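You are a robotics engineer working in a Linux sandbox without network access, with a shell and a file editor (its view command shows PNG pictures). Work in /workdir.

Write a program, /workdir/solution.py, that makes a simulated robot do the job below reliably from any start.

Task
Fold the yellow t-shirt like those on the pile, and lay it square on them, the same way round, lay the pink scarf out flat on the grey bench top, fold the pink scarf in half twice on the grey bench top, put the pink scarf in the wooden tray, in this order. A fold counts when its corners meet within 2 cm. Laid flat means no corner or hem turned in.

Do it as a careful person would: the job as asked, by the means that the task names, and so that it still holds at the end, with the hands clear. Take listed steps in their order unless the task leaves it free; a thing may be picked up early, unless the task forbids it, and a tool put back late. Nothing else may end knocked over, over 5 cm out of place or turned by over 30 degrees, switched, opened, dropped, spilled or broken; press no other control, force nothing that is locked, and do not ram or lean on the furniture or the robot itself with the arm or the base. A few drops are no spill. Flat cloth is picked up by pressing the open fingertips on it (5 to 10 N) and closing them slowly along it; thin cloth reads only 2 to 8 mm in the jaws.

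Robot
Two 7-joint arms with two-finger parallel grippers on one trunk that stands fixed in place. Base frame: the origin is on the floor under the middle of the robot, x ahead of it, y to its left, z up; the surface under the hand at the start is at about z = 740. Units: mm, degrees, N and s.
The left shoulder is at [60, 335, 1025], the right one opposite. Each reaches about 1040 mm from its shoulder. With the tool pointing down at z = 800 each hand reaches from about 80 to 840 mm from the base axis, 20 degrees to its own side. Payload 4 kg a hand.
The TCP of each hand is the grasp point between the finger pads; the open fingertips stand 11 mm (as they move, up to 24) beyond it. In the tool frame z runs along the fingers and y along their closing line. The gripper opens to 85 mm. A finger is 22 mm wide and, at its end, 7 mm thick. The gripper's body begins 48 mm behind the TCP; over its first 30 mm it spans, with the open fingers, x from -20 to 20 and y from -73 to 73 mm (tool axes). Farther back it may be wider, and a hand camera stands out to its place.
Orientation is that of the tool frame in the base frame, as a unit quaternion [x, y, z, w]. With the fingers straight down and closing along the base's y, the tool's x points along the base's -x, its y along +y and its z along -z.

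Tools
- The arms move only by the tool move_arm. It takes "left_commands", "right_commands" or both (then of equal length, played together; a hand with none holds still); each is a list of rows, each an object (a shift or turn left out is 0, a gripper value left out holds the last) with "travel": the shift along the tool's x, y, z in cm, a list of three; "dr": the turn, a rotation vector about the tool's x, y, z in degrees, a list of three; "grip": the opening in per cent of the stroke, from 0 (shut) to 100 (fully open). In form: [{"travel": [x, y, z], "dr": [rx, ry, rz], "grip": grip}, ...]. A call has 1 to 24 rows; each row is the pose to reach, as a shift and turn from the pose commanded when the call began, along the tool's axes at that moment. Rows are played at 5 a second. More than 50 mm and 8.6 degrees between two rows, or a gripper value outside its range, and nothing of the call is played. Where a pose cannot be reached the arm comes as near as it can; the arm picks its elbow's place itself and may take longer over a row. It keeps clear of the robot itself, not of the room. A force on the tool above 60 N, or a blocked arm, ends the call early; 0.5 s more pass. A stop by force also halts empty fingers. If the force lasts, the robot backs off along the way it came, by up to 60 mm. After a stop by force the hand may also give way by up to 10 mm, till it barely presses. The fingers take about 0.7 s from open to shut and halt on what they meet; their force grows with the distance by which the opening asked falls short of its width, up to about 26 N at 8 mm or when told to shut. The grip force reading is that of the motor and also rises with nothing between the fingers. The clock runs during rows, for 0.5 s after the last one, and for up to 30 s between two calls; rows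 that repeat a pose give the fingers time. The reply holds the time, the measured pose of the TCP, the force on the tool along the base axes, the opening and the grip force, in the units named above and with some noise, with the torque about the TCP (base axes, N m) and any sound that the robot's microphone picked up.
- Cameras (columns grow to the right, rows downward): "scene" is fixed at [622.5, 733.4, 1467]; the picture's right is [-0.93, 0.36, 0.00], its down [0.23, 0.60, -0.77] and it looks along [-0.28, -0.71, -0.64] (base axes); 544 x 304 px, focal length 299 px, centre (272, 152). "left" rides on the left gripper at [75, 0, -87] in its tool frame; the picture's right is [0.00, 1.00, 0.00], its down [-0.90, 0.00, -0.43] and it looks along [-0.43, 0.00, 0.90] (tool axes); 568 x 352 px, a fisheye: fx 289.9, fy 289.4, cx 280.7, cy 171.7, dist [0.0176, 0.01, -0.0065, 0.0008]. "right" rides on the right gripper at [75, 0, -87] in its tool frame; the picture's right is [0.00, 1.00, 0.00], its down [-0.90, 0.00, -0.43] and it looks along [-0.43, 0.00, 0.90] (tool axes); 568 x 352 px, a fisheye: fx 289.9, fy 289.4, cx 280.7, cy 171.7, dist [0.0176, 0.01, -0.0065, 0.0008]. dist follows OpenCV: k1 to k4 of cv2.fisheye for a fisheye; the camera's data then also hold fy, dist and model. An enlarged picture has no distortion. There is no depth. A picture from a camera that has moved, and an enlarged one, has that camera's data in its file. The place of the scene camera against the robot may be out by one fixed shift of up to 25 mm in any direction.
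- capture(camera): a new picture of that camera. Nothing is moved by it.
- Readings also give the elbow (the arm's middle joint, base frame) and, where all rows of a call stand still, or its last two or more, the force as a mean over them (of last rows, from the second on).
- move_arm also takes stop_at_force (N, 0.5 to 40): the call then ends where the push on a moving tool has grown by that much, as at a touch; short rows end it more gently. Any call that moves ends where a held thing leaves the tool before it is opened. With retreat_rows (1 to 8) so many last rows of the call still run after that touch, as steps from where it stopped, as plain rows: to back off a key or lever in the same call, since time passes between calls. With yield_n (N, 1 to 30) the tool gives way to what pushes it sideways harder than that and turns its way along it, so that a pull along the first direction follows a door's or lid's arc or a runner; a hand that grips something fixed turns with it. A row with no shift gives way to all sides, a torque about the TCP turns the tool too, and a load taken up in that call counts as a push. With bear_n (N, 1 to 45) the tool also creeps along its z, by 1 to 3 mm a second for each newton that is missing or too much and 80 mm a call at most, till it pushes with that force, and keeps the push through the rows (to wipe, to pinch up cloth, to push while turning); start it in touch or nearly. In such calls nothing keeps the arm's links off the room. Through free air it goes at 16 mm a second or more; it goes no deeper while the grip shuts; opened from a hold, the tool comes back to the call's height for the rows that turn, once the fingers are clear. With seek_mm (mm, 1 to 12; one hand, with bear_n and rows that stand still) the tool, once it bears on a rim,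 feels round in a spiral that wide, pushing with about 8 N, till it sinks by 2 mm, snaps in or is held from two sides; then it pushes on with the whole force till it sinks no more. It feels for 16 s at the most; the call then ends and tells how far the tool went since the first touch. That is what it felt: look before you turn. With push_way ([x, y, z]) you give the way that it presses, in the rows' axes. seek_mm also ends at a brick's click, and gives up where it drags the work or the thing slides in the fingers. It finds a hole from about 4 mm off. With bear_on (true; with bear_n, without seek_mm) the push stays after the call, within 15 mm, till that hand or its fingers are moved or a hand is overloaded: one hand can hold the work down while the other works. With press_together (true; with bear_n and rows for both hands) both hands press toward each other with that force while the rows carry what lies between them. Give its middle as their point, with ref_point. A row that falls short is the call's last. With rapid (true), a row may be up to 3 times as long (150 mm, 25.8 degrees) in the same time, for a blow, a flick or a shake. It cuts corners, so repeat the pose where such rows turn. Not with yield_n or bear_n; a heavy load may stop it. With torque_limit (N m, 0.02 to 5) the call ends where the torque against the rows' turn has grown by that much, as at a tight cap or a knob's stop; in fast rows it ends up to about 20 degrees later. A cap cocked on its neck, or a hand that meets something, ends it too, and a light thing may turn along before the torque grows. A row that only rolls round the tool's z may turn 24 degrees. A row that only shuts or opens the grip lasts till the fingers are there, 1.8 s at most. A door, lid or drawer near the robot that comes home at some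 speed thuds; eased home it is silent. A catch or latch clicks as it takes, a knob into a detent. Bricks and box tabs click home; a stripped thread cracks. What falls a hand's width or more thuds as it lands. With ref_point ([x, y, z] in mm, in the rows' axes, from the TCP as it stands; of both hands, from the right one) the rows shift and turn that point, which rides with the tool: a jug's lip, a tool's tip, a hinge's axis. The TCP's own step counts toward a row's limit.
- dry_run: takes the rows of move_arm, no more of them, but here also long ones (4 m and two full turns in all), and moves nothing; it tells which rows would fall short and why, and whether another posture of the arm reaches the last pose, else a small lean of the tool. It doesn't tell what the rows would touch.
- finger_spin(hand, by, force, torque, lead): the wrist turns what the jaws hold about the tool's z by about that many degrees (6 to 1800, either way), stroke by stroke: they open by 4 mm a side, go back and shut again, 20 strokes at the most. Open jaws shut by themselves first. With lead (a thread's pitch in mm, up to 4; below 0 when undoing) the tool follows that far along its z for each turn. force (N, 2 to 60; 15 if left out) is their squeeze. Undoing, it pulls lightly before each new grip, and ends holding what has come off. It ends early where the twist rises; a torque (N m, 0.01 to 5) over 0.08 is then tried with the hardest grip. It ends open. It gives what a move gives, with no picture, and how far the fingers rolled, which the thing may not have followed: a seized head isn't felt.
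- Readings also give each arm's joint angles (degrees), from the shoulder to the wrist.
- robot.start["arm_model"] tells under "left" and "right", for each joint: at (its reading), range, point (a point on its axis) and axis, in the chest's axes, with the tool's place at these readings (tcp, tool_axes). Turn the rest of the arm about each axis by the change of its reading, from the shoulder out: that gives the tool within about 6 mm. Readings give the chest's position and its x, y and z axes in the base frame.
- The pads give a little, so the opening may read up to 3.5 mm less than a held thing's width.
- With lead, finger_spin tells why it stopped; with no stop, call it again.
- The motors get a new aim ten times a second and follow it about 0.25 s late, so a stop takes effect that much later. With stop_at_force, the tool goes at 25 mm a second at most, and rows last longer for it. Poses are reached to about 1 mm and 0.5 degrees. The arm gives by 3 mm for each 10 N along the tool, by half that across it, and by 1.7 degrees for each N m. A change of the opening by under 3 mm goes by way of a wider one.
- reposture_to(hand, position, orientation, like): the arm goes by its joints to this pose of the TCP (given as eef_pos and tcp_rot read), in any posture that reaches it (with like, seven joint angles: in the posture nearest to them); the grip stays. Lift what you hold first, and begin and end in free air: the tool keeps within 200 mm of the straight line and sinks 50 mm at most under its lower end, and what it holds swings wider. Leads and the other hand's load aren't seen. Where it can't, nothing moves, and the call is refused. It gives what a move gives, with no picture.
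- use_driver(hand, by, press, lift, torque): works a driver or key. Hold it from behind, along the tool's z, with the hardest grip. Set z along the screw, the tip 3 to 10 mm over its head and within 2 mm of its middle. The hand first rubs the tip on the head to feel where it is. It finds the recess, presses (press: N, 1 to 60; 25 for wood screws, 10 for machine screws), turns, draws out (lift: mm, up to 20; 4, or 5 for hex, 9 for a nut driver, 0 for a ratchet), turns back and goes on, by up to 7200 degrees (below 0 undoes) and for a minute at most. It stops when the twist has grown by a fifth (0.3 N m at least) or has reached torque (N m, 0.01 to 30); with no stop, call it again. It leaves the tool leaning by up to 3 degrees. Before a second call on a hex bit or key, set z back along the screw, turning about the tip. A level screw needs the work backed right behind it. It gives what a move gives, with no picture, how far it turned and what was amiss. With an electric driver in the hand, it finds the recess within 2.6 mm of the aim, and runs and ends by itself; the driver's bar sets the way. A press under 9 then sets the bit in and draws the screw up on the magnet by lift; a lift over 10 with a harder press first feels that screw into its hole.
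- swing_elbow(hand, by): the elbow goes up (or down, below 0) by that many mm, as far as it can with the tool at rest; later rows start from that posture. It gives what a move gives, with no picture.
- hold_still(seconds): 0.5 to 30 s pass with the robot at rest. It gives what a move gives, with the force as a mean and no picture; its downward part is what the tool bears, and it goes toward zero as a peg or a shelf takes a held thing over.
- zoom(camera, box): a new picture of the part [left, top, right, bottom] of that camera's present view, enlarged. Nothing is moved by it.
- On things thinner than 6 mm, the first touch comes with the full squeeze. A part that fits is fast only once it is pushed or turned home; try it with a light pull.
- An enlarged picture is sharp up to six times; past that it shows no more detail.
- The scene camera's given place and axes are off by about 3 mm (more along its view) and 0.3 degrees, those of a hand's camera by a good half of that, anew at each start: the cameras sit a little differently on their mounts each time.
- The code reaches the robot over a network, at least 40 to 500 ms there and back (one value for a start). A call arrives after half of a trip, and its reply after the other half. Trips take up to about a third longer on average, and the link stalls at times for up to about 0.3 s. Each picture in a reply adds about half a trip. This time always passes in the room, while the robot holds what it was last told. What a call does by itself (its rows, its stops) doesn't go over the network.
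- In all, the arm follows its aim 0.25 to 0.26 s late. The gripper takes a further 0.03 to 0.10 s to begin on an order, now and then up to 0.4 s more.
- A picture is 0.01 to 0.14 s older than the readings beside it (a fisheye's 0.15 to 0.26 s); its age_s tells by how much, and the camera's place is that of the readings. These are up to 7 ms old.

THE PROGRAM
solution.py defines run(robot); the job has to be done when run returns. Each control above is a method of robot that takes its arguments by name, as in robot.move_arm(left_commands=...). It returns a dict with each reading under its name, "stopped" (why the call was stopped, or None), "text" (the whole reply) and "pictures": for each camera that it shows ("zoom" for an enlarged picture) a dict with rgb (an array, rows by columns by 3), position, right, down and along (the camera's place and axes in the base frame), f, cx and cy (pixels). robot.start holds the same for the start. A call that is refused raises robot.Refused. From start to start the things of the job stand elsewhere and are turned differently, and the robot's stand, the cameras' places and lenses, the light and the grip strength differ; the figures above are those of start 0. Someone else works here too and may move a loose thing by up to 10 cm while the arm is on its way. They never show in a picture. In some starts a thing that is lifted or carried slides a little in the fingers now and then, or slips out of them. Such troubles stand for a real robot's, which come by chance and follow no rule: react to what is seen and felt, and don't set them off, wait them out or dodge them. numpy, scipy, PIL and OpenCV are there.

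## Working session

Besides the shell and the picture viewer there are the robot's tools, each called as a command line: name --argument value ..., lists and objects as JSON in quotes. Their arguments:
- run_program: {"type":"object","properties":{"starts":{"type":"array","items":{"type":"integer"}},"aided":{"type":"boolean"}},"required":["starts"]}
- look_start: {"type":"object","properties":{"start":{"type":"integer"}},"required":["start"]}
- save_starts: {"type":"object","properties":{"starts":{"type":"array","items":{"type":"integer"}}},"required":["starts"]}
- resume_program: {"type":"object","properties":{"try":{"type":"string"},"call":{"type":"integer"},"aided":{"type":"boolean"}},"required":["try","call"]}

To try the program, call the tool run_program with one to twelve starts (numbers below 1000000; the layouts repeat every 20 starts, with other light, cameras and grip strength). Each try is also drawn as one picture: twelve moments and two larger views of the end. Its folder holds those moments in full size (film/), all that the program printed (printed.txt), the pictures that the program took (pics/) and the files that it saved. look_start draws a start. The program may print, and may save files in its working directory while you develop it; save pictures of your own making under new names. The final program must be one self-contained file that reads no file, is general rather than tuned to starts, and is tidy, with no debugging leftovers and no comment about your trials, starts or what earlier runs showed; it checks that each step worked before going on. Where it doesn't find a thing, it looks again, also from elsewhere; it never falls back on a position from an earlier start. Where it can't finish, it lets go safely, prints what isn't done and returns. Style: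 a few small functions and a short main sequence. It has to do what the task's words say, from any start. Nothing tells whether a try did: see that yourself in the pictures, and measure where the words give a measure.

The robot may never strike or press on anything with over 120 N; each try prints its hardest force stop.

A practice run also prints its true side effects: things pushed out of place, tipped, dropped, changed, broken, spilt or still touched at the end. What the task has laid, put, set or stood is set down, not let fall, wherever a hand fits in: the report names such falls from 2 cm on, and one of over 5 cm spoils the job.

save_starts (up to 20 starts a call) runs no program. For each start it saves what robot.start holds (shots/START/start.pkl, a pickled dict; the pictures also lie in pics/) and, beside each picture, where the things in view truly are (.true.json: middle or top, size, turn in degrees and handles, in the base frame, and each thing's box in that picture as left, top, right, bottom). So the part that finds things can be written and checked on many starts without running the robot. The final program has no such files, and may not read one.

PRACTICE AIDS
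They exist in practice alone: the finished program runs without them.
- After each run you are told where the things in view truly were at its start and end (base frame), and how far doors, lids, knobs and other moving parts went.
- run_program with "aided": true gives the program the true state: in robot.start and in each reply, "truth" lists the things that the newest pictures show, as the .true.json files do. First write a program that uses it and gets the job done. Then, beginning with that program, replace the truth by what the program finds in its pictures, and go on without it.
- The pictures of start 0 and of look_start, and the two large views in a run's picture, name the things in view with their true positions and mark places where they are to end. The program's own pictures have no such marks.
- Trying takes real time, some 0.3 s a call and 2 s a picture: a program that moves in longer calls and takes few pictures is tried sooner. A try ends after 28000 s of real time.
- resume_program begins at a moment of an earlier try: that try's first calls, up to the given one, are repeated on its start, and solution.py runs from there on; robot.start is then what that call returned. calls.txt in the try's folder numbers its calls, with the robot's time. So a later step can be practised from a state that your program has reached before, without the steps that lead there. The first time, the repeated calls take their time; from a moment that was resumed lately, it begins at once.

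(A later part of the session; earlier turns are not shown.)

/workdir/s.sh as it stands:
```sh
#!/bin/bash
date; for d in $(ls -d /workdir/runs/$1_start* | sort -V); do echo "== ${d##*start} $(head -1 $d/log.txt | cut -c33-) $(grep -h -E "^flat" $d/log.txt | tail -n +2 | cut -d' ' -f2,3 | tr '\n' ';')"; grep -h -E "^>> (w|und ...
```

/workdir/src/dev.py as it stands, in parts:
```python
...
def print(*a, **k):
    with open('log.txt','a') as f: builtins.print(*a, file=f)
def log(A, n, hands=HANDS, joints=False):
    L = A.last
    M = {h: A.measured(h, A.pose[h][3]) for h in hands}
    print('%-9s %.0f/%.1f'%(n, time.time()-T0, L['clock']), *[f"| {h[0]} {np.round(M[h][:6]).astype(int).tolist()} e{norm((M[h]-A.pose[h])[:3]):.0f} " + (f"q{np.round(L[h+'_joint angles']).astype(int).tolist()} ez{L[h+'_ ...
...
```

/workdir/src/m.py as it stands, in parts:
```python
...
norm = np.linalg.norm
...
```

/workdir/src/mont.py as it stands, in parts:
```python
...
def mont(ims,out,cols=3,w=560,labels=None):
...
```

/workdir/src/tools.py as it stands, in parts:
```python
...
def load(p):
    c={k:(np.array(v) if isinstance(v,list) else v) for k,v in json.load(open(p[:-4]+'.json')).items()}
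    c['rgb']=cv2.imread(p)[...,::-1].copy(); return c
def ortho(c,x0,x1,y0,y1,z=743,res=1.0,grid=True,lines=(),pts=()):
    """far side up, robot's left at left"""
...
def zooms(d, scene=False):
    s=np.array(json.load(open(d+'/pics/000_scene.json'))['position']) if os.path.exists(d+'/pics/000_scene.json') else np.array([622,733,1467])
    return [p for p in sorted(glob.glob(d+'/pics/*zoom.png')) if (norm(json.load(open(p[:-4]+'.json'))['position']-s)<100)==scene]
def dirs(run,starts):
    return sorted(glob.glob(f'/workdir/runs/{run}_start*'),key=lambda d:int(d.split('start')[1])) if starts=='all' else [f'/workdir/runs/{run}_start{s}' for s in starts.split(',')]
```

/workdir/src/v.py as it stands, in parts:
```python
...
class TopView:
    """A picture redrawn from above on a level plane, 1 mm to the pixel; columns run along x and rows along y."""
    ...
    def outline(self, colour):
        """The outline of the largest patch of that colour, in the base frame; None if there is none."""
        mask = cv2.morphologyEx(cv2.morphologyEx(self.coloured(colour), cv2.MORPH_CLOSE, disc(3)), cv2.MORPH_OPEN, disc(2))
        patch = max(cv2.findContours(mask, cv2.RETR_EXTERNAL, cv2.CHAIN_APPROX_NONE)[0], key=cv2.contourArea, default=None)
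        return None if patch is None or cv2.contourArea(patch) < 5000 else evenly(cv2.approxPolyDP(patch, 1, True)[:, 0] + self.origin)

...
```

run_program --starts '[180,181,202,183,184,185,186,187,188,189,196,199]' --aided true

```text
start 180: the program ran to its end; ended at 366 s after 162 calls; force stops 0; side effects: none; picture: runs/050_start180/film.png
truly, at the start (base frame, mm): yellow t-shirt middle [622.0, -576.0, 774.0], its own corners (two of the hem, then the upper outer ends) [[559.0, -574.0, 742.0], [615.0, -574.0, 741.0], [656.0, -672.0, 741.0], [568.0, -494.0, 741.0]], the middle of its top edge [706.0, -592.0, 745.0], 20% lying open; pink scarf middle [643.0, 284.0, 757.0], its own corners [[676.0, 250.0, 741.0], [706.0, 364.0, 741.0], [545.0, 371.0, 741.0], [535.0, 169.0, 741.0]], 37% lying open; grey bench top top [598.0, -160.0, 740.0], turned 90.0 degrees; wooden tray top [363.0, 240.0, 746.0], turned -90.0 degrees; wooden tray middle [363.0, 240.0, 754.0], turned -90.0 degrees; folded teal t-shirt middle [360.0, -612.0, 771.0], turned -81.0 degrees; folded green t-shirt middle [371.0, -600.0, 750.0], turned -83.0 degrees
truly, at the end (base frame, mm): yellow t-shirt middle [622.0, -576.0, 774.0], its own corners (two of the hem, then the upper outer ends) [[559.0, -574.0, 742.0], [615.0, -574.0, 741.0], [656.0, -672.0, 741.0], [568.0, -494.0, 741.0]], the middle of its top edge [706.0, -592.0, 745.0], 20% lying open; pink scarf middle [543.0, -117.0, 744.0], its own corners [[646.0, -54.0, 741.0], [611.0, -35.0, 742.0], [607.0, -37.0, 741.0], [614.0, -33.0, 741.0]], 28% lying open; grey bench top top [598.0, -160.0, 740.0], turned 90.0 degrees; wooden tray top [363.0, 240.0, 746.0], turned -90.0 degrees; folded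 teal t-shirt middle [360.0, -612.0, 771.0], turned -81.0 degrees; folded green t-shirt middle [371.0, -600.0, 750.0], turned -83.0 degrees

start 181: the program ran to its end; ended at 504 s after 254 calls; force stops 0; side effects: none; picture: runs/050_start181/film.png
truly, at the start (base frame, mm): yellow t-shirt middle [621.0, -576.0, 774.0], its own corners (two of the hem, then the upper outer ends) [[559.0, -574.0, 742.0], [615.0, -575.0, 741.0], [656.0, -672.0, 741.0], [567.0, -494.0, 741.0]], the middle of its top edge [706.0, -592.0, 745.0], 20% lying open; pink scarf middle [643.0, 284.0, 757.0], its own corners [[676.0, 250.0, 741.0], [706.0, 363.0, 741.0], [545.0, 371.0, 741.0], [535.0, 169.0, 741.0]], 37% lying open; grey bench top top [598.0, -160.0, 740.0], turned 90.0 degrees; wooden tray top [363.0, 240.0, 746.0], turned -90.0 degrees; wooden tray middle [363.0, 240.0, 754.0], turned -90.0 degrees; folded teal t-shirt middle [363.0, -581.0, 771.0], turned -93.0 degrees; folded green t-shirt middle [373.0, -580.0, 750.0], turned -95.0 degrees
truly, at the end (base frame, mm): yellow t-shirt middle [621.0, -576.0, 774.0], its own corners (two of the hem, then the upper outer ends) [[559.0, -574.0, 742.0], [615.0, -575.0, 741.0], [656.0, -672.0, 741.0], [567.0, -494.0, 741.0]], the middle of its top edge [706.0, -592.0, 745.0], 20% lying open; pink scarf middle [540.0, -162.0, 742.0], its own corners [[594.0, -386.0, 742.0], [315.0, -217.0, 741.0], [477.0, 42.0, 741.0], [755.0, -102.0, 753.0]], 94% lying open; grey bench top top [598.0, -160.0, 740.0], turned 90.0 degrees; wooden tray top [363.0, 240.0, 746.0], turned -90.0 degrees; wooden tray middle [363.0, 240.0, 754.0], turned -90.0 degrees; folded green t-shirt middle [373.0, -580.0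, 750.0], turned -95.0 degrees; folded teal t-shirt middle [363.0, -581.0, 771.0], turned -93.0 degrees

start 202: the program ran to its end; ended at 499 s after 201 calls; force stops 0; side effects: none; picture: runs/050_start202/film.png
truly, at the start (base frame, mm): yellow t-shirt middle [615.0, -684.0, 774.0], its own corners (two of the hem, then the upper outer ends) [[677.0, -685.0, 742.0], [622.0, -685.0, 741.0], [580.0, -587.0, 741.0], [669.0, -765.0, 741.0]], the middle of its top edge [530.0, -668.0, 745.0], 20% lying open; pink scarf middle [643.0, 184.0, 757.0], its own corners [[676.0, 150.0, 741.0], [706.0, 264.0, 741.0], [545.0, 271.0, 741.0], [535.0, 69.0, 741.0]], 37% lying open; grey bench top top [598.0, -260.0, 740.0], turned 90.0 degrees; wooden tray top [364.0, 122.0, 746.0], turned -90.0 degrees; wooden tray middle [364.0, 122.0, 754.0], turned -90.0 degrees
truly, at the end (base frame, mm): yellow t-shirt middle [615.0, -684.0, 774.0], its own corners (two of the hem, then the upper outer ends) [[677.0, -685.0, 742.0], [622.0, -685.0, 741.0], [580.0, -587.0, 741.0], [669.0, -765.0, 741.0]], the middle of its top edge [530.0, -668.0, 745.0], 20% lying open; pink scarf middle [538.0, -223.0, 743.0], its own corners [[610.0, -137.0, 741.0], [594.0, -135.0, 741.0], [614.0, -137.0, 742.0], [615.0, -140.0, 741.0]], 26% lying open; grey bench top top [598.0, -260.0, 740.0], turned 90.0 degrees; wooden tray top [364.0, 122.0, 746.0], turned -90.0 degrees; wooden tray middle [364.0, 122.0, 754.0], turned -90.0 degrees; folded green t-shirt middle [373.0, -692.0, 750.0], turned -90.0 degrees; folded teal t-shirt middle [362.0, -697.0, 771.0], turned -87.0 degrees

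start 183: the program ran to its end; ended at 500 s after 223 calls; force stops 0; side effects: none; picture: runs/050_start183/film.png
truly, at the start (base frame, mm): yellow t-shirt middle [622.0, -576.0, 774.0], its own corners (two of the hem, then the upper outer ends) [[559.0, -574.0, 742.0], [615.0, -574.0, 741.0], [656.0, -672.0, 741.0], [568.0, -494.0, 741.0]], the middle of its top edge [706.0, -592.0, 745.0], 20% lying open; pink scarf middle [643.0, 284.0, 757.0], its own corners [[676.0, 250.0, 741.0], [706.0, 364.0, 741.0], [545.0, 371.0, 741.0], [535.0, 169.0, 741.0]], 37% lying open; grey bench top top [598.0, -160.0, 740.0], turned 90.0 degrees; wooden tray top [363.0, 240.0, 746.0], turned -90.0 degrees; wooden tray middle [363.0, 240.0, 754.0], turned -90.0 degrees; folded teal t-shirt middle [367.0, -615.0, 771.0], turned -92.0 degrees; folded green t-shirt middle [377.0, -614.0, 750.0], turned -94.0 degrees
truly, at the end (base frame, mm): yellow t-shirt middle [622.0, -576.0, 774.0], its own corners (two of the hem, then the upper outer ends) [[559.0, -574.0, 742.0], [615.0, -574.0, 741.0], [656.0, -672.0, 741.0], [568.0, -494.0, 741.0]], the middle of its top edge [706.0, -592.0, 745.0], 20% lying open; pink scarf middle [536.0, -143.0, 742.0], its own corners [[440.0, 15.0, 743.0], [717.0, -174.0, 742.0], [717.0, -177.0, 741.0], [443.0, 12.0, 743.0]], 51% lying open; grey bench top top [598.0, -160.0, 740.0], turned 90.0 degrees; wooden tray top [363.0, 240.0, 746.0], turned -90.0 degrees; wooden tray middle [363.0, 240.0, 754.0], turned -90.0 degrees; folded green t-shirt middle [377.0, -614.0, 750.0], turned -94.0 degrees; folded teal t-shirt middle [367.0, -615.0, 771.0], turned -92.0 degrees

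start 184: the program ran to its end; ended at 502 s after 209 calls; force stops 0; side effects: none; picture: runs/050_start184/film.png
truly, at the start (base frame, mm): yellow t-shirt middle [621.0, -576.0, 774.0], its own corners (two of the hem, then the upper outer ends) [[559.0, -574.0, 742.0], [615.0, -575.0, 741.0], [656.0, -672.0, 741.0], [567.0, -494.0, 741.0]], the middle of its top edge [706.0, -592.0, 745.0], 20% lying open; pink scarf middle [643.0, 284.0, 757.0], its own corners [[676.0, 250.0, 741.0], [706.0, 363.0, 741.0], [545.0, 371.0, 741.0], [535.0, 169.0, 741.0]], 37% lying open; grey bench top top [598.0, -160.0, 740.0], turned 90.0 degrees; wooden tray top [363.0, 240.0, 746.0], turned -90.0 degrees; wooden tray middle [363.0, 240.0, 754.0], turned -90.0 degrees
truly, at the end (base frame, mm): yellow t-shirt middle [621.0, -576.0, 774.0], its own corners (two of the hem, then the upper outer ends) [[559.0, -574.0, 742.0], [615.0, -575.0, 741.0], [656.0, -672.0, 741.0], [567.0, -494.0, 741.0]], the middle of its top edge [706.0, -592.0, 745.0], 20% lying open; pink scarf middle [542.0, -133.0, 741.0], its own corners [[726.0, -160.0, 744.0], [447.0, 23.0, 741.0], [445.0, 23.0, 741.0], [709.0, -160.0, 762.0]], 52% lying open; grey bench top top [598.0, -160.0, 740.0], turned 90.0 degrees; wooden tray top [363.0, 240.0, 746.0], turned -90.0 degrees; folded green t-shirt middle [368.0, -591.0, 750.0], turned -100.0 degrees; folded teal t-shirt middle [358.0, -588.0, 771.0], turned -97.0 degrees; wooden tray middle [363.0, 240.0, 754.0], turned -90.0 degrees

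start 185: the program ran to its end; ended at 368 s after 155 calls; force stops 0; side effects: none; picture: runs/050_start185/film.png
truly, at the start (base frame, mm): yellow t-shirt middle [622.0, -576.0, 774.0], its own corners (two of the hem, then the upper outer ends) [[559.0, -574.0, 742.0], [615.0, -574.0, 741.0], [656.0, -672.0, 741.0], [568.0, -494.0, 741.0]], the middle of its top edge [706.0, -592.0, 745.0], 20% lying open; pink scarf middle [643.0, 284.0, 757.0], its own corners [[676.0, 250.0, 741.0], [706.0, 364.0, 741.0], [545.0, 371.0, 741.0], [535.0, 169.0, 741.0]], 37% lying open; grey bench top top [598.0, -160.0, 740.0], turned 90.0 degrees; wooden tray top [363.0, 240.0, 746.0], turned -90.0 degrees; wooden tray middle [363.0, 240.0, 754.0], turned -90.0 degrees
truly, at the end (base frame, mm): yellow t-shirt middle [622.0, -576.0, 774.0], its own corners (two of the hem, then the upper outer ends) [[559.0, -574.0, 742.0], [615.0, -574.0, 741.0], [656.0, -672.0, 741.0], [568.0, -494.0, 741.0]], the middle of its top edge [706.0, -592.0, 745.0], 20% lying open; pink scarf middle [535.0, -107.0, 743.0], its own corners [[631.0, -35.0, 741.0], [614.0, -28.0, 741.0], [581.0, -9.0, 741.0], [589.0, -15.0, 741.0]], 29% lying open; grey bench top top [598.0, -160.0, 740.0], turned 90.0 degrees; wooden tray top [363.0, 240.0, 746.0], turned -90.0 degrees; folded teal t-shirt middle [369.0, -613.0, 771.0], turned -105.0 degrees; folded green t-shirt middle [379.0, -612.0, 750.0], turned -108.0 degrees

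start 186: the program ran to its end; ended at 346 s after 155 calls; force stops 0; side effects: none; picture: runs/050_start186/film.png
truly, at the start (base frame, mm): yellow t-shirt middle [622.0, -576.0, 774.0], its own corners (two of the hem, then the upper outer ends) [[559.0, -574.0, 742.0], [615.0, -574.0, 741.0], [656.0, -672.0, 741.0], [568.0, -494.0, 741.0]], the middle of its top edge [706.0, -592.0, 745.0], 20% lying open; pink scarf middle [643.0, 284.0, 757.0], its own corners [[676.0, 250.0, 741.0], [706.0, 364.0, 741.0], [545.0, 371.0, 741.0], [535.0, 169.0, 741.0]], 37% lying open; grey bench top top [598.0, -160.0, 740.0], turned 90.0 degrees; wooden tray top [363.0, 240.0, 746.0], turned -90.0 degrees; wooden tray middle [363.0, 240.0, 754.0], turned -90.0 degrees
truly, at the end (base frame, mm): yellow t-shirt middle [622.0, -576.0, 774.0], its own corners (two of the hem, then the upper outer ends) [[559.0, -574.0, 742.0], [615.0, -574.0, 741.0], [656.0, -672.0, 741.0], [568.0, -494.0, 741.0]], the middle of its top edge [706.0, -592.0, 745.0], 20% lying open; pink scarf middle [532.0, -108.0, 744.0], its own corners [[613.0, -29.0, 748.0], [548.0, -9.0, 743.0], [594.0, -20.0, 743.0], [631.0, -32.0, 741.0]], 30% lying open; grey bench top top [598.0, -160.0, 740.0], turned 90.0 degrees; wooden tray top [363.0, 240.0, 746.0], turned -90.0 degrees; folded teal t-shirt middle [365.0, -583.0, 771.0], turned -79.0 degrees; folded green t-shirt middle [376.0, -571.0, 750.0], turned -81.0 degrees

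start 187: the program ran to its end; ended at 372 s after 169 calls; force stops 0; side effects: none; picture: runs/050_start187/film.png
truly, at the start (base frame, mm): yellow t-shirt middle [621.0, -576.0, 774.0], its own corners (two of the hem, then the upper outer ends) [[559.0, -574.0, 742.0], [615.0, -575.0, 741.0], [656.0, -672.0, 741.0], [567.0, -494.0, 741.0]], the middle of its top edge [706.0, -592.0, 745.0], 20% lying open; pink scarf middle [643.0, 284.0, 757.0], its own corners [[676.0, 250.0, 741.0], [706.0, 363.0, 741.0], [545.0, 371.0, 741.0], [535.0, 169.0, 741.0]], 37% lying open; grey bench top top [598.0, -160.0, 740.0], turned 90.0 degrees; wooden tray top [363.0, 240.0, 746.0], turned -90.0 degrees; wooden tray middle [363.0, 240.0, 754.0], turned -90.0 degrees; folded teal t-shirt middle [374.0, -578.0, 771.0], turned -79.0 degrees; folded green t-shirt middle [385.0, -566.0, 750.0], turned -82.0 degrees
truly, at the end (base frame, mm): yellow t-shirt middle [621.0, -576.0, 774.0], its own corners (two of the hem, then the upper outer ends) [[559.0, -574.0, 742.0], [615.0, -575.0, 741.0], [656.0, -672.0, 741.0], [567.0, -494.0, 741.0]], the middle of its top edge [706.0, -592.0, 745.0], 20% lying open; pink scarf middle [541.0, -101.0, 746.0], its own corners [[636.0, -31.0, 746.0], [548.0, -2.0, 742.0], [604.0, -13.0, 741.0], [634.0, -29.0, 741.0]], 29% lying open; grey bench top top [598.0, -160.0, 740.0], turned 90.0 degrees; wooden tray top [363.0, 240.0, 746.0], turned -90.0 degrees; folded teal t-shirt middle [374.0, -578.0, 771.0], turned -79.0 degrees; folded green t-shirt middle [385.0, -566.0, 750.0], turned -82.0 degrees

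start 188: the program ran to its end; ended at 268 s after 110 calls; force stops 0; side effects: child pile was pushed out of place; picture: runs/050_start188/film.png
truly, at the start (base frame, mm): yellow t-shirt middle [615.0, -284.0, 774.0], its own corners (two of the hem, then the upper outer ends) [[677.0, -286.0, 742.0], [621.0, -285.0, 741.0], [580.0, -188.0, 741.0], [669.0, -366.0, 741.0]], the middle of its top edge [530.0, -268.0, 745.0], 20% lying open; pink scarf middle [643.0, 584.0, 757.0], its own corners [[676.0, 550.0, 741.0], [706.0, 663.0, 741.0], [545.0, 671.0, 741.0], [535.0, 469.0, 741.0]], 37% lying open; grey bench top top [598.0, 140.0, 740.0], turned 90.0 degrees; wooden tray top [361.0, 516.0, 746.0], turned -89.0 degrees; wooden tray middle [361.0, 516.0, 754.0], turned -89.0 degrees; folded teal t-shirt middle [367.0, -264.0, 771.0], turned -101.0 degrees; folded green t-shirt middle [377.0, -267.0, 750.0], turned -103.0 degrees
truly, at the end (base frame, mm): yellow t-shirt middle [618.0, -299.0, 772.0], its own corners (two of the hem, then the upper outer ends) [[678.0, -285.0, 742.0], [622.0, -285.0, 741.0], [555.0, -220.0, 753.0], [691.0, -370.0, 741.0]], the middle of its top edge [530.0, -320.0, 750.0], 21% lying open; pink scarf middle [478.0, -215.0, 747.0], its own corners [[311.0, -110.0, 742.0], [517.0, -342.0, 778.0], [522.0, -337.0, 742.0], [493.0, -155.0, 741.0]], 44% lying open; grey bench top top [598.0, 140.0, 740.0], turned 90.0 degrees; wooden tray top [361.0, 516.0, 746.0], turned -89.0 degrees; folded teal t-shirt middle [353.0, -328.0, 771.0], turned -149.0 degrees; folded green t-shirt middle [350.0, -335.0, 750.0], turned -152.0 degrees; wooden tray middle [361.0, 516.0, 754.0], turned -89.0 degrees

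start 189: the program ran to its end; ended at 485 s after 234 calls; force stops 0; side effects: none; picture: runs/050_start189/film.png
truly, at the start (base frame, mm): yellow t-shirt middle [622.0, -576.0, 774.0], its own corners (two of the hem, then the upper outer ends) [[559.0, -574.0, 742.0], [615.0, -574.0, 741.0], [656.0, -672.0, 741.0], [568.0, -494.0, 741.0]], the middle of its top edge [706.0, -592.0, 745.0], 20% lying open; pink scarf middle [643.0, 284.0, 757.0], its own corners [[676.0, 250.0, 741.0], [706.0, 364.0, 741.0], [545.0, 371.0, 741.0], [535.0, 169.0, 741.0]], 37% lying open; grey bench top top [598.0, -160.0, 740.0], turned 90.0 degrees; wooden tray top [363.0, 240.0, 746.0], turned -90.0 degrees; wooden tray middle [363.0, 240.0, 754.0], turned -90.0 degrees
truly, at the end (base frame, mm): yellow t-shirt middle [622.0, -576.0, 774.0], its own corners (two of the hem, then the upper outer ends) [[559.0, -574.0, 742.0], [615.0, -574.0, 741.0], [656.0, -672.0, 741.0], [568.0, -494.0, 741.0]], the middle of its top edge [706.0, -592.0, 745.0], 20% lying open; pink scarf middle [546.0, -137.0, 742.0], its own corners [[725.0, -165.0, 741.0], [729.0, -156.0, 748.0], [445.0, 19.0, 742.0], [446.0, 19.0, 741.0]], 51% lying open; grey bench top top [598.0, -160.0, 740.0], turned 90.0 degrees; wooden tray top [363.0, 240.0, 746.0], turned -90.0 degrees; folded green t-shirt middle [389.0, -556.0, 750.0], turned -95.0 degrees; folded teal t-shirt middle [379.0, -557.0, 771.0], turned -92.0 degrees; wooden tray middle [363.0, 240.0, 754.0], turned -90.0 degrees

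start 196: the program ran to its end; ended at 303 s after 146 calls; force stops 0; side effects: none; picture: runs/050_start196/film.png
truly, at the start (base frame, mm): yellow t-shirt middle [622.0, -476.0, 774.0], its own corners (two of the hem, then the upper outer ends) [[559.0, -474.0, 742.0], [615.0, -474.0, 741.0], [656.0, -572.0, 741.0], [567.0, -394.0, 741.0]], the middle of its top edge [706.0, -492.0, 745.0], 20% lying open; pink scarf middle [643.0, 384.0, 757.0], its own corners [[676.0, 350.0, 741.0], [706.0, 464.0, 741.0], [545.0, 471.0, 741.0], [535.0, 269.0, 741.0]], 37% lying open; grey bench top top [598.0, -60.0, 740.0], turned 90.0 degrees; wooden tray top [361.0, 345.0, 746.0], turned -87.0 degrees; wooden tray middle [361.0, 345.0, 754.0], turned -87.0 degrees; folded teal t-shirt middle [371.0, -436.0, 771.0], turned -101.0 degrees
truly, at the end (base frame, mm): yellow t-shirt middle [622.0, -476.0, 774.0], its own corners (two of the hem, then the upper outer ends) [[559.0, -474.0, 742.0], [615.0, -474.0, 741.0], [656.0, -572.0, 741.0], [567.0, -394.0, 741.0]], the middle of its top edge [706.0, -492.0, 745.0], 20% lying open; pink scarf middle [640.0, -63.0, 754.0], its own corners [[598.0, -36.0, 763.0], [635.0, -118.0, 758.0], [517.0, -132.0, 758.0], [588.0, 60.0, 757.0]], 30% lying open; grey bench top top [598.0, -60.0, 740.0], turned 90.0 degrees; wooden tray top [361.0, 345.0, 746.0], turned -87.0 degrees

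start 199: the program ran to its end; ended at 391 s after 188 calls; force stops 0; side effects: none; picture: runs/050_start199/film.png
truly, at the start (base frame, mm): yellow t-shirt middle [622.0, -476.0, 774.0], its own corners (two of the hem, then the upper outer ends) [[559.0, -474.0, 742.0], [615.0, -474.0, 741.0], [656.0, -572.0, 741.0], [567.0, -394.0, 741.0]], the middle of its top edge [706.0, -492.0, 745.0], 20% lying open; pink scarf middle [643.0, 384.0, 757.0], its own corners [[676.0, 350.0, 741.0], [706.0, 464.0, 741.0], [545.0, 471.0, 741.0], [535.0, 269.0, 741.0]], 37% lying open; grey bench top top [598.0, -60.0, 740.0], turned 90.0 degrees; wooden tray top [363.0, 339.0, 746.0], turned -92.0 degrees; wooden tray middle [363.0, 339.0, 754.0], turned -92.0 degrees; folded teal t-shirt middle [365.0, -482.0, 771.0], turned -78.0 degrees; folded green t-shirt middle [375.0, -470.0, 750.0], turned -81.0 degrees
truly, at the end (base frame, mm): yellow t-shirt middle [621.0, -476.0, 774.0], its own corners (two of the hem, then the upper outer ends) [[559.0, -474.0, 742.0], [615.0, -474.0, 741.0], [656.0, -572.0, 741.0], [566.0, -401.0, 741.0]], the middle of its top edge [706.0, -492.0, 745.0], 19% lying open; pink scarf middle [556.0, -69.0, 756.0], its own corners [[481.0, -29.0, 741.0], [606.0, -76.0, 752.0], [697.0, -37.0, 741.0], [524.0, -35.0, 751.0]], 24% lying open; grey bench top top [598.0, -60.0, 740.0], turned 90.0 degrees; wooden tray top [363.0, 339.0, 746.0], turned -92.0 degrees; folded teal t-shirt middle [353.0, -504.0, 771.0], turned -86.0 degrees; folded green t-shirt middle [368.0, -494.0, 750.0], turned -87.0 degrees
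```

```bash
cd /workdir && ./s.sh 050 "arch" | cut -c1-400 | grep -v "MISHAP the corners do not meet after the second"
```

```text
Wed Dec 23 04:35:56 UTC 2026
== 180   0.74 [12,6,57,5];0.93 [9,3,5,3];0.68 [58,12,2,4];0.93 [13,3,3,3];0.94 [4,2,8,11];
r2.7 l4.0 r2.7 r2.6 l3.1 r2.6 
>> fold1 [171,338] [[3,164],[-5,171],[2,-166],[-1,-169]] z [1,1,1,9] max 339
>> fold2 [172,170] [[-14,4],[3,-3],[5,0],[7,-2]] z [1,1,3,11] max 21
>> square [169,170] [[-10,0],[1,-2],[3,2],[5,0]] z [1,1,2,12] max 15
>> fold1 [169,349] [[-13,173],[6,162],[4,-174],[4,-161]] z [5,1,1,2] max 348
>> fold2 [197,171] [[-14,4],[-6,8],[29,-16],[-9,5]] z [1,1,1,2] max 47
>> square [192,168] [[-12,3],[-6,7],[26,-14],[-8,5]] z [1,1,1,2] max 42
== 181   0.65 [7,30,51,5];0.91 [14,4,1,12];0.81 [29,5,10,16];0.63 [66,66,1,2];0.62 [2,11,65,71];0.95 [3,13,2,6];0.91 [5,16,7,6];0.61 [5,4,66,72];0.58 [3,12,73,87];0.46 [22,10,74,110];0.45 [4,17,104,138];0.50 [4,19,91,106];0.37 [73,111,38,22];0.57 [71,89,20,1];0.74 [13,9,33,10];0.88 [14,6,16,6];

MISHAP the scarf does not lie flat
== 183   0.77 [8,7,51,6];0.70 [36,3,5,13];0.71 [8,5,19,16];0.64 [4,7,60,53];0.94 [12,3,7,4];0.66 [82,19,8,9];0.82 [7,3,34,3];0.96 [1,7,3,2];
r2.0 l70.0 undo r1.8 l70.0 undo r2.4 l2.1 undo r3.2 l2.9 r3.2 r2.0 l70.7 
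>> fold1 [172,340] [[0,159],[1,170],[-2,-164],[1,-166]] z [1,1,1,1] max 335
>> again [175,337] [[0,161],[-1,172],[0,-166],[1,-167]] z [2,1,1,1] max 339
>> again [176,337] [[0,161],[0,171],[-1,-166],[0,-167]] z [2,1,1,1] max 338
>> again [174,318] [[0,139],[0,155],[-1,-146],[1,-147]] z [1,1,1,1] max 302
>> fold2 [197,171] [[-30,5],[-9,2],[30,-13],[9,5]] z [1,1,1,1] max 62
>> square [190,169] [[-24,3],[-6,-1],[24,-8],[8,7]] z [1,1,1,1] max 49
>> fold1 [169,340] [[1,169],[0,166],[-3,-168],[2,-166]] z [3,2,1,3] max 336
== 184   0.83 [5,4,54,5];0.97 [4,3,1,2];0.40 [54,37,25,1];0.64 [9,28,24,9];0.90 [12,20,9,9];0.91 [20,9,3,4];0.62 [1,5,69,67];0.55 [8,3,74,100];0.60 [69,75,8,17];0.96 [5,5,2,9];
r3.7 l4.0 r3.7 
>> fold1 [172,340] [[1,166],[-3,166],[3,-166],[-1,-166]] z [1,1,1,8] max 332
>> fold2 [172,170] [[-10,0],[0,0],[6,0],[4,-2]] z [1,3,4,9] max 16
>> square [170,170] [[-6,-1],[0,0],[3,2],[4,-1]] z [1,2,3,7] max 10
== 185   0.67 [12,9,52,8];0.81 [28,5,4,6];0.97 [2,1,7,3];0.61 [63,26,1,9];0.95 [4,5,1,6];
r3.5 l3.6 r3.5 r3.7 l3.0 r3.7 
>> fold1 [171,342] [[2,167],[-1,166],[-2,-165],[1,-168]] z [2,1,1,1] max 334
>> fold2 [174,173] [[-6,4],[3,-1],[0,-2],[4,-1]] z [1,1,5,5] max 11
>> square [173,173] [[-1,-1],[1,0],[0,1],[1,0]] z [1,2,2,3] max 2
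>> fold1 [171,342] [[2,170],[0,165],[-2,-171],[1,-164]] z [2,1,1,1] max 340
>> fold2 [194,192] [[-25,15],[-14,7],[30,-16],[10,-7]] z [1,1,1,1] max 63
>> square [190,189] [[-23,13],[-15,7],[27,-13],[10,-6]] z [1,1,1,1] max 56
== 186   0.70 [10,7,52,5];0.92 [9,3,3,6];0.75 [58,7,4,4];0.95 [10,4,4,2];
r2.9 l4.0 r2.9 r2.4 l2.2 undo r2.8 l2.9 r2.8 
>> fold1 [170,338] [[3,165],[-1,167],[-1,-166],[-1,-166]] z [2,1,1,6] max 332
>> fold2 [172,170] [[-9,1],[4,-2],[4,1],[1,1]] z [1,4,5,10] max 13
>> square [170,170] [[-4,-2],[2,-1],[4,1],[-2,1]] z [1,6,7,15] max 8
>> fold1 [170,341] [[0,164],[-5,169],[3,-164],[2,-170]] z [4,1,1,6] max 339
>> again [171,318] [[-1,151],[0,156],[1,-148],[0,-160]] z [5,1,1,5] max 316
>> fold2 [205,187] [[-50,22],[-2,4],[36,-14],[16,-10]] z [3,2,1,6] max 94
>> square [201,186] [[-48,14],[-2,2],[34,-10],[16,-6]] z [3,3,1,8] max 86
== 187   0.66 [8,19,57,5];0.95 [9,5,4,5];0.78 [53,9,2,4];0.95 [5,8,2,5];
r3.3 l3.6 r3.3 r3.6 l1.7 undo r3.3 l10.8 undo r3.1 l3.0 r3.1 
>> fold1 [170,338] [[1,166],[0,167],[-2,-167],[1,-167]] z [2,1,1,4] max 334
>> fold2 [172,171] [[-9,1],[0,-2],[4,0],[4,2]] z [1,2,3,6] max 13
>> square [171,171] [[-7,-1],[0,-1],[3,2],[5,1]] z [1,2,3,4] max 12
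>> fold1 [171,340] [[4,168],[-2,167],[1,-167],[-2,-168]] z [1,1,1,4] max 336
>> again [177,335] [[1,138],[-1,156],[2,-146],[-2,-148]] z [1,1,1,4] max 303
>> again [174,335] [[2,144],[-3,161],[2,-152],[-1,-153]] z [1,1,1,4] max 314
>> fold2 [193,195] [[-63,24],[-8,13],[36,-19],[34,-19]] z [2,2,1,5] max 107
>> square [187,189] [[-58,17],[-1,6],[28,-10],[30,-12]] z [2,1,1,6] max 92
== 188   0.87 [8,6,35,6];0.96 [3,6,3,6];0.26 [17,4,170,169];
l4.1 l4.1 r3.5 
>> fold1 [169,340] [[2,-165],[-1,-170],[-2,166],[2,169]] z [1,1,1,2] max 338
>> fold2 [174,172] [[-9,0],[4,4],[5,1],[0,-6]] z [1,1,3,3] max 14
>> square [175,171] [[-8,1],[4,2],[4,-1],[1,-3]] z [1,1,2,3] max 12
MISHAP something is in the way of the fingers
== 189   0.87 [14,7,7,8];0.88 [13,5,7,9];0.87 [5,5,9,10];0.64 [4,4,51,60];0.87 [8,9,9,10];0.29 [220,105,12,84];0.35 [222,49,1,36];0.55 [43,10,5,31];0.68 [14,14,14,11];0.62 [64,68,4,3];0.86 [8,7,12,8];
r2.9 l3.7 r2.9 
>> fold1 [171,334] [[-3,166],[-1,167],[1,-169],[3,-164]] z [2,1,2,7] max 335
>> fold2 [174,169] [[-9,0],[1,-1],[6,1],[1,1]] z [1,2,5,8] max 15
>> square [172,170] [[-3,-2],[0,0],[4,0],[0,2]] z [1,2,6,8] max 7
== 196   0.83 [7,2,53,3];0.87 [31,2,4,1];0.93 [9,10,6,5];0.18 [119,4,220,179];
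r4.8 l4.1 r4.8 
>> fold1 [171,341] [[0,166],[1,167],[-1,-166],[0,-167]] z [11,1,1,2] max 334
>> fold2 [175,172] [[-9,-2],[2,-2],[3,2],[3,1]] z [1,1,2,3] max 12
>> square [173,172] [[-7,-2],[4,-2],[2,2],[2,2]] z [1,1,1,5] max 11
MISHAP the cloth slipped out of the fingers
MISHAP the arms could not carry the cloth all the way
   ! 130 right : row 2 (row 2: the arm would meet the other arm; short by 5.0 mm and 0.0 degrees)
   ! 131 left : row 1 (row 1: the arm would meet the other arm; short by 6.0 mm and 3.0 degrees) right hand ou
== 199   0.94 [10,6,5,5];0.21 [135,6,167,263];0.22 [88,6,151,217];0.58 [10,159,8,6];0.87 [4,19,1,8];0.61 [5,1,67,49];0.61 [65,46,18,4];
r4.0 l4.1 r4.0 
>> fold1 [170,340] [[2,166],[2,168],[-2,-167],[-1,-167]] z [3,1,1,2] max 335
>> fold2 [173,172] [[-14,2],[0,-2],[6,0],[6,0]] z [1,1,1,2] max 20
>> square [171,172] [[-9,-1],[0,0],[5,1],[5,1]] z [1,1,1,2] max 14
MISHAP the cloth slipped out of the fingers
MISHAP the cloth slipped out of the fingers
   ! 53 stopped in row 1 (left hand): the arm was blocked (arm near the other arm); the commanded pose is now 
== 202   0.75 [9,8,55,8];0.91 [10,5,4,7];0.21 [3,14,186,178];0.62 [124,6,6,6];0.84 [16,6,6,1];0.86 [14,6,5,4];0.63 [8,3,65,58];0.89 [9,6,5,7];
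r2.7 l4.4 r2.7 r3.4 l3.0 r3.4 
>> fold1 [168,338] [[2,166],[-1,167],[-1,-168],[-1,-165]] z [1,1,1,9] max 334
>> fold2 [173,171] [[-8,2],[0,1],[4,0],[4,-2]] z [1,4,6,13] max 13
>> square [171,171] [[-6,0],[0,0],[2,1],[4,-2]] z [1,3,4,12] max 10
>> fold1 [169,338] [[2,165],[-2,169],[-2,-166],[2,-168]] z [1,1,1,1] max 337
```

```bash
cd /workdir
cat > src/w5.py <<'E'
import sys,re,glob,numpy as np,ast
rows=[]
for run in sys.argv[1:]:
  for d in sorted(glob.glob(f'/workdir/runs/{run}_start*')):
    q=flat=None; lays=0; n=0; W=[]; st=None
    for l in open(d+'/log.txt'):
        if 'truth pink' in l: q=np.array(ast.literal_eval(re.search(r'\[\[.*\]\]',l).group()),float)[:,:2]
        if l.startswith('flat'): flat=q; lays+=1; fl=l.split()[1:3]
        if l.startswith('>> w'): W.append(l.split()[2][0]+l.split()[3])
        if l.startswith('>> fold1'):
            c=np.array(ast.literal_eval(l.split()[3])); n+=1; W=[]
            sg=np.sign(c[0,1]); off=sg*(c[0,1]+c[3,1]-c[1,1]-c[2,1])/2
            f=np.radians(58 if sg>0 else -62); a=np.array([np.cos(f),np.sin(f)]); b=np.array([-a[1],a[0]])*sg
            u=(flat-flat.mean(0))@a; v=(flat-flat.mean(0))@b
            idx=[int(np.argmax(su*u+sv*v)) for su,sv in ((1,1),(-1,1),(-1,-1),(1,-1))]
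            P=flat[idx]; shear=(np.linalg.norm(P[0]-P[2])-np.linalg.norm(P[1]-P[3]))/2**.5
            st=f"{d[-12:-9]}_{d.split('start')[1]:>3} #{n} lays{lays-1} {''.join(map(str,idx))} shear {shear:5.1f} off {off:5.1f} across {c[0,0]-c[1,0]:3d} {c[3,0]-c[2,0]:3d} len {abs(c[0,1]-c[3,1])} {abs(c[1,1]-c[2,1])}"; lays=0; key=''.join(map(str,idx))
        if l.startswith('>> fold2') and st: rows.append((key,st+' => '+l.split()[-1]+' '+' '.join(W[:2]))); st=None
for r in sorted(rows): print(r[1])
E
python3 src/w5.py 033 034 035 041 042 050
```

```text
034_123 #1 lays3 0123 shear  -4.9 off  -2.5 across   5   5 len 328 329 => 13 r3.9 r3.9
041_145 #1 lays3 0123 shear   7.4 off   2.0 across   2   0 len 336 330 => 9 r2.4 l3.2
041_152 #1 lays3 0123 shear  -8.4 off  -2.5 across  -4   0 len 329 334 => 12 r3.9 l3.6
041_162 #1 lays3 0123 shear  -3.8 off  -1.0 across   1   3 len 335 331 => 12 r4.0 l3.7
050_185 #1 lays3 0123 shear  -3.9 off  -1.0 across   3   3 len 335 331 => 11 r3.5 l3.6
050_196 #1 lays3 0123 shear   3.5 off  -1.0 across  -1   1 len 333 333 => 12 r4.8 l4.1
033_113 #1 lays5 0321 shear  -3.9 off   4.0 across  -6  13 len 332 336 => 186 
033_116 #1 lays5 0321 shear  11.3 off   8.0 across   0   7 len 332 334 => 18 
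035_137 #1 lays5 0321 shear   4.8 off   7.0 across   0   9 len 335 337 => 18 r5.2 l3.4
042_171 #1 lays5 0321 shear   6.9 off   4.0 across   2   6 len 332 334 => 51 r4.3 l2.8
050_189 #1 lays5 0321 shear   1.7 off   2.0 across  -2   2 len 330 336 => 15 r2.9 l3.7
050_186 #2 lays1 1230 shear  -4.7 off  -5.5 across   5  -1 len 334 333 => 94 r2.4 l2.2
050_187 #2 lays1 1230 shear   3.8 off   0.0 across   6  -3 len 336 334 => 107 r3.6 l1.7
033_111 #1 lays1 2301 shear   0.2 off   1.5 across   0   3 len 330 333 => 76 
034_120 #1 lays1 2301 shear   0.9 off   0.0 across   0   3 len 332 334 => 16 r4.8 r4.8
034_125 #1 lays1 2301 shear  -0.5 off   0.0 across   0   3 len 332 334 => 22 r4.8 r4.2
035_134 #1 lays1 2301 shear  -1.4 off   2.0 across   2   6 len 332 332 => 26 r2.9 l3.0
041_146 #1 lays2 2301 shear  -0.1 off   1.0 across  -2   2 len 335 337 => 14 r4.0 l3.2
041_147 #1 lays1 2301 shear  -2.3 off   9.0 across -14   4 len 333 329 => 66 r3.3 l4.2
042_175 #1 lays2 2301 shear  -4.9 off  -1.5 across  -1   6 len 329 332 => 13 r3.2 l3.0
050_180 #2 lays2 2301 shear   1.0 off  12.0 across -19   0 len 334 336 => 47 r2.6 l3.1
050_185 #2 lays1 2301 shear   7.5 off   6.0 across   2   3 len 334 336 => 63 r3.7 l3.0
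050_199 #1 lays1 2301 shear  -2.5 off  -1.0 across   0   1 len 333 335 => 20 r4.0 l4.1
033_110 #1 lays2 3012 shear   2.6 off   0.0 across   3  -3 len 330 334 => 15 
033_112 #1 lays2 3012 shear   1.8 off  -1.0 across   2  -5 len 333 335 => 15 
033_114 #1 lays2 3012 shear   4.7 off  -1.5 across   7  -2 len 333 336 => 12 
033_115 #1 lays2 3012 shear   2.1 off  -3.0 across   4  -2 len 329 333 => 235 
033_118 #1 lays2 3012 shear  -1.7 off  -3.0 across   1  -3 len 333 335 => 15 
033_119 #1 lays2 3012 shear  -1.9 off  -3.0 across   6   3 len 329 333 => 18 
034_121 #1 lays2 3012 shear   2.2 off   0.0 across   2  -2 len 330 334 => 14 r2.7 r2.7
034_124 #1 lays2 3012 shear   7.5 off  -0.5 across   5  -3 len 334 335 => 13 r5.3 r5.3
034_126 #1 lays2 3012 shear   1.6 off  -1.0 across   6   0 len 331 335 => 20 r3.1 r3.1
034_127 #1 lays2 3012 shear   3.6 off  -1.0 across   4  -2 len 335 331 => 39 r4.1 r2.5
034_130 #1 lays2 3012 shear   2.8 off   1.0 across   2   0 len 335 333 => 52 r11.8 r11.8
034_131 #1 lays2 3012 shear  -7.4 off  -4.0 across   1   3 len 328 334 => 18 r3.2 r3.2
034_140 #1 lays2 3012 shear  -1.8 off  -1.5 across   4   3 len 333 336 => 22 r3.7 r3.7
035_132 #1 lays2 3012 shear   1.3 off  -2.5 across   7   1 len 334 335 => 14 r4.1 l3.8
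035_133 #1 lays2 3012 shear  -2.6 off  -1.0 across   1   1 len 335 335 => 14 r3.0 l3.5
035_135 #1 lays2 3012 shear  -3.5 off  -4.0 across   6   1 len 334 334 => 18 r3.3 l3.3
035_136 #1 lays2 3012 shear  -4.8 off  -3.0 across   4   2 len 331 335 => 18 r3.8 l3.5
035_138 #1 lays2 3012 shear   9.0 off  -1.0 across   5 -10 len 333 333 => 14 r3.7 l3.8
035_139 #1 lays2 3012 shear  -1.5 off  -2.0 across   3  -3 len 326 334 => 19 r3.4 l3.5
035_141 #1 lays2 3012 shear   1.4 off  -5.5 across   2  -6 len 330 339 => 15 r3.4 l3.1
035_143 #1 lays2 3012 shear  -1.6 off  -2.0 across   5   2 len 334 336 => 22 r4.1 l3.6
035_164 #1 lays2 3012 shear  -2.1 off  -2.0 across   3  -1 len 332 334 => 13 r3.4 l3.5
041_149 #1 lays2 3012 shear   0.2 off  -1.5 across   4   0 len 333 334 => 14 r3.0 l3.5
041_150 #1 lays2 3012 shear  -4.6 off  -3.0 across   4   2 len 331 335 => 16 r3.9 l3.0
041_151 #1 lays2 3012 shear   0.8 off  -2.5 across   3   0 len 333 334 => 15 r3.6 l4.2
041_153 #1 lays2 3012 shear   3.9 off  -1.5 across   6  -6 len 331 334 => 14 r3.6 l3.7
041_155 #1 lays2 3012 shear   2.9 off  -2.0 across   5   0 len 332 336 => 17 r3.1 l3.6
042_167 #1 lays2 3012 shear   0.3 off  -2.0 across   6   1 len 332 336 => 16 r2.8 l3.9
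042_172 #1 lays2 3012 shear   0.3 off  -3.0 across   3  -2 len 333 335 => 19 r3.2 l3.6
042_173 #1 lays2 3012 shear   1.7 off  -2.0 across   4  -4 len 330 334 => 14 r2.9 l4.2
042_174 #1 lays2 3012 shear  -4.1 off  -4.0 across   3   1 len 336 336 => 16 r3.5 l3.9
042_176 #1 lays2 3012 shear   0.1 off  -1.0 across   3   2 len 331 335 => 14 r2.7 l3.0
042_177 #1 lays2 3012 shear  -0.3 off  -3.0 across   3  -3 len 335 333 => 17 r3.3 l3.1
042_178 #1 lays2 3012 shear  -1.3 off  -2.0 across   4   2 len 332 336 => 17 r4.6 l3.9
042_179 #1 lays3 3012 shear  -8.4 off  -3.0 across   2   6 len 331 333 => 76 r3.2 l3.2
042_182 #1 lays2 3012 shear   1.3 off  -1.0 across   3  -5 len 331 335 => 15 r3.4 l4.2
050_180 #1 lays2 3012 shear  -2.8 off  -5.0 across   8  -3 len 333 337 => 21 r2.7 l4.0
050_184 #1 lays2 3012 shear   4.6 off   0.0 across   4  -4 len 332 332 => 16 r3.7 l4.0
050_186 #1 lays2 3012 shear   2.5 off  -1.0 across   4   0 len 331 333 => 13 r2.9 l4.0
050_187 #1 lays2 3012 shear  -0.3 off  -0.5 across   1   3 len 333 334 => 13 r3.3 l3.6
050_202 #1 lays2 3012 shear   2.8 off   1.0 across   3   0 len 331 335 => 13 r2.7 l4.4
033_109 #1 lays5 3210 shear   0.3 off  -1.0 across   4  -4 len 335 333 => 20 
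041_144 #1 lays5 3210 shear  -0.5 off  -1.0 across   5  -5 len 331 333 => 16 r4.0 l3.6
041_148 #1 lays1 3210 shear  -1.0 off  -2.5 across   3   1 len 332 333 => 14 l4.8 l4.8
042_168 #1 lays1 3210 shear  -0.2 off  -1.5 across   8   1 len 332 333 => 14 l4.0 l4.0
050_183 #1 lays5 3210 shear  -9.6 off  -6.5 across  -1   3 len 325 334 => 62 r2.0 l70.0
050_188 #1 lays2 3210 shear  -4.0 off  -4.0 across   3   4 len 334 336 => 14 l4.1 l4.1
```

```bash
cd /workdir
for d in runs/042_start*; do echo ${d##*start} $(grep -h -E "^(fit|folded_shirt)" $d/log.txt | awk '/folded_shirt/{n++} n<=2{print} n==2{exit}' | cut -d' ' -f2- | tr '\n' ';'); done; C=yellow python3 - <<'E'
exec(open('/workdir/src/tools.py').read())
ims=[];L=[];W=390
for d in dirs('042','all'):
    P=zooms(d); n=-1;k=0
    for line in open(d+'/log.txt'):
        if line.startswith('   pic') and 'scene' not in line: n+=1
        if line.startswith('folded_shirt'):
            k+=1
            if k==2:
                c=load(P[n]); o=TopView(c,c['position'][1]).outline('yellow'); m=(o.max(0)+o.min(0))/2; h=250
                ims.append(cv2.resize(ortho(c,m[0]-h,m[0]+h,m[1]-h,m[1]+h,z=744,res=2*h/W),(W,W))); L.append(d[-3:])
mont(ims,'/workdir/v/m.png',4,W,L)
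E
```

```text
167 0.14 [922,-400] -129;0.54 [926,64] -140;0.54 [523,-93] 0;0.72 [285,-94] 0;[373,-577] 10 [216,177];[506,-90] -23 [448,169];
168 0.14 [310,-458] 50;0.55 [516,71] -3;0.70 [286,45] 0;[367,-264] -10 [217,176];[501,41] 26 [441,168];
171 0.14 [922,-396] -129;0.50 [946,46] -143;0.54 [530,-90] -1;0.69 [286,-100] 1;[367,-619] 12 [217,176];[502,-91] -24 [445,171];
172 0.13 [918,-391] -128;0.53 [944,49] -143;0.53 [528,-65] -5;0.72 [285,-93] 0;[373,-513] 10 [215,176];[502,-91] -25 [444,166];
173 0.14 [921,-394] -129;0.35 [607,33] -15;0.41 [965,-234] 142;0.49 [555,-96] 0;0.76 [284,-89] 1;[340,-568] 4 [215,177];[501,-89] -25 [442,168];
174 0.15 [364,-800] 60;0.60 [909,60] -140;0.48 [562,-78] -1;0.75 [284,-93] 0;[353,-601] 9 [217,178];[503,-87] -25 [448,168];
175 0.14 [359,-797] 59;0.31 [633,48] -24;0.45 [953,45] -143;0.52 [534,-50] -7;0.70 [277,-98] 0;[347,-616] 6 [215,176];[503,-81] -22 [442,170];
176 0.15 [359,-699] 59;0.53 [925,174] -140;0.47 [553,48] -6;0.74 [290,-9] 0;[371,-438] -11 [218,177];[501,-3] 26 [443,165];
177 0.14 [360,-793] 59;0.53 [932,49] -143;0.50 [548,-76] -3;0.72 [289,-93] 0;[370,-529] -10 [217,177];[505,-89] -25 [444,174];
178 0.13 [356,-792] 58;0.58 [920,65] -140;0.58 [520,-61] -5;0.74 [285,-99] 0;[381,-609] 5 [216,176];[505,-87] -24 [445,164];
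179 0.15 [362,-697] 59;0.55 [919,157] -140;0.48 [547,2] 1;0.71 [277,5] 0;[367,-481] 12 [216,177];[505,6] 26 [445,166];
182 0.14 [312,-855] 49;0.58 [509,-179] -2;0.71 [282,-201] 0;[364,-695] 4 [217,176];[503,-188] -22 [446,170];
```

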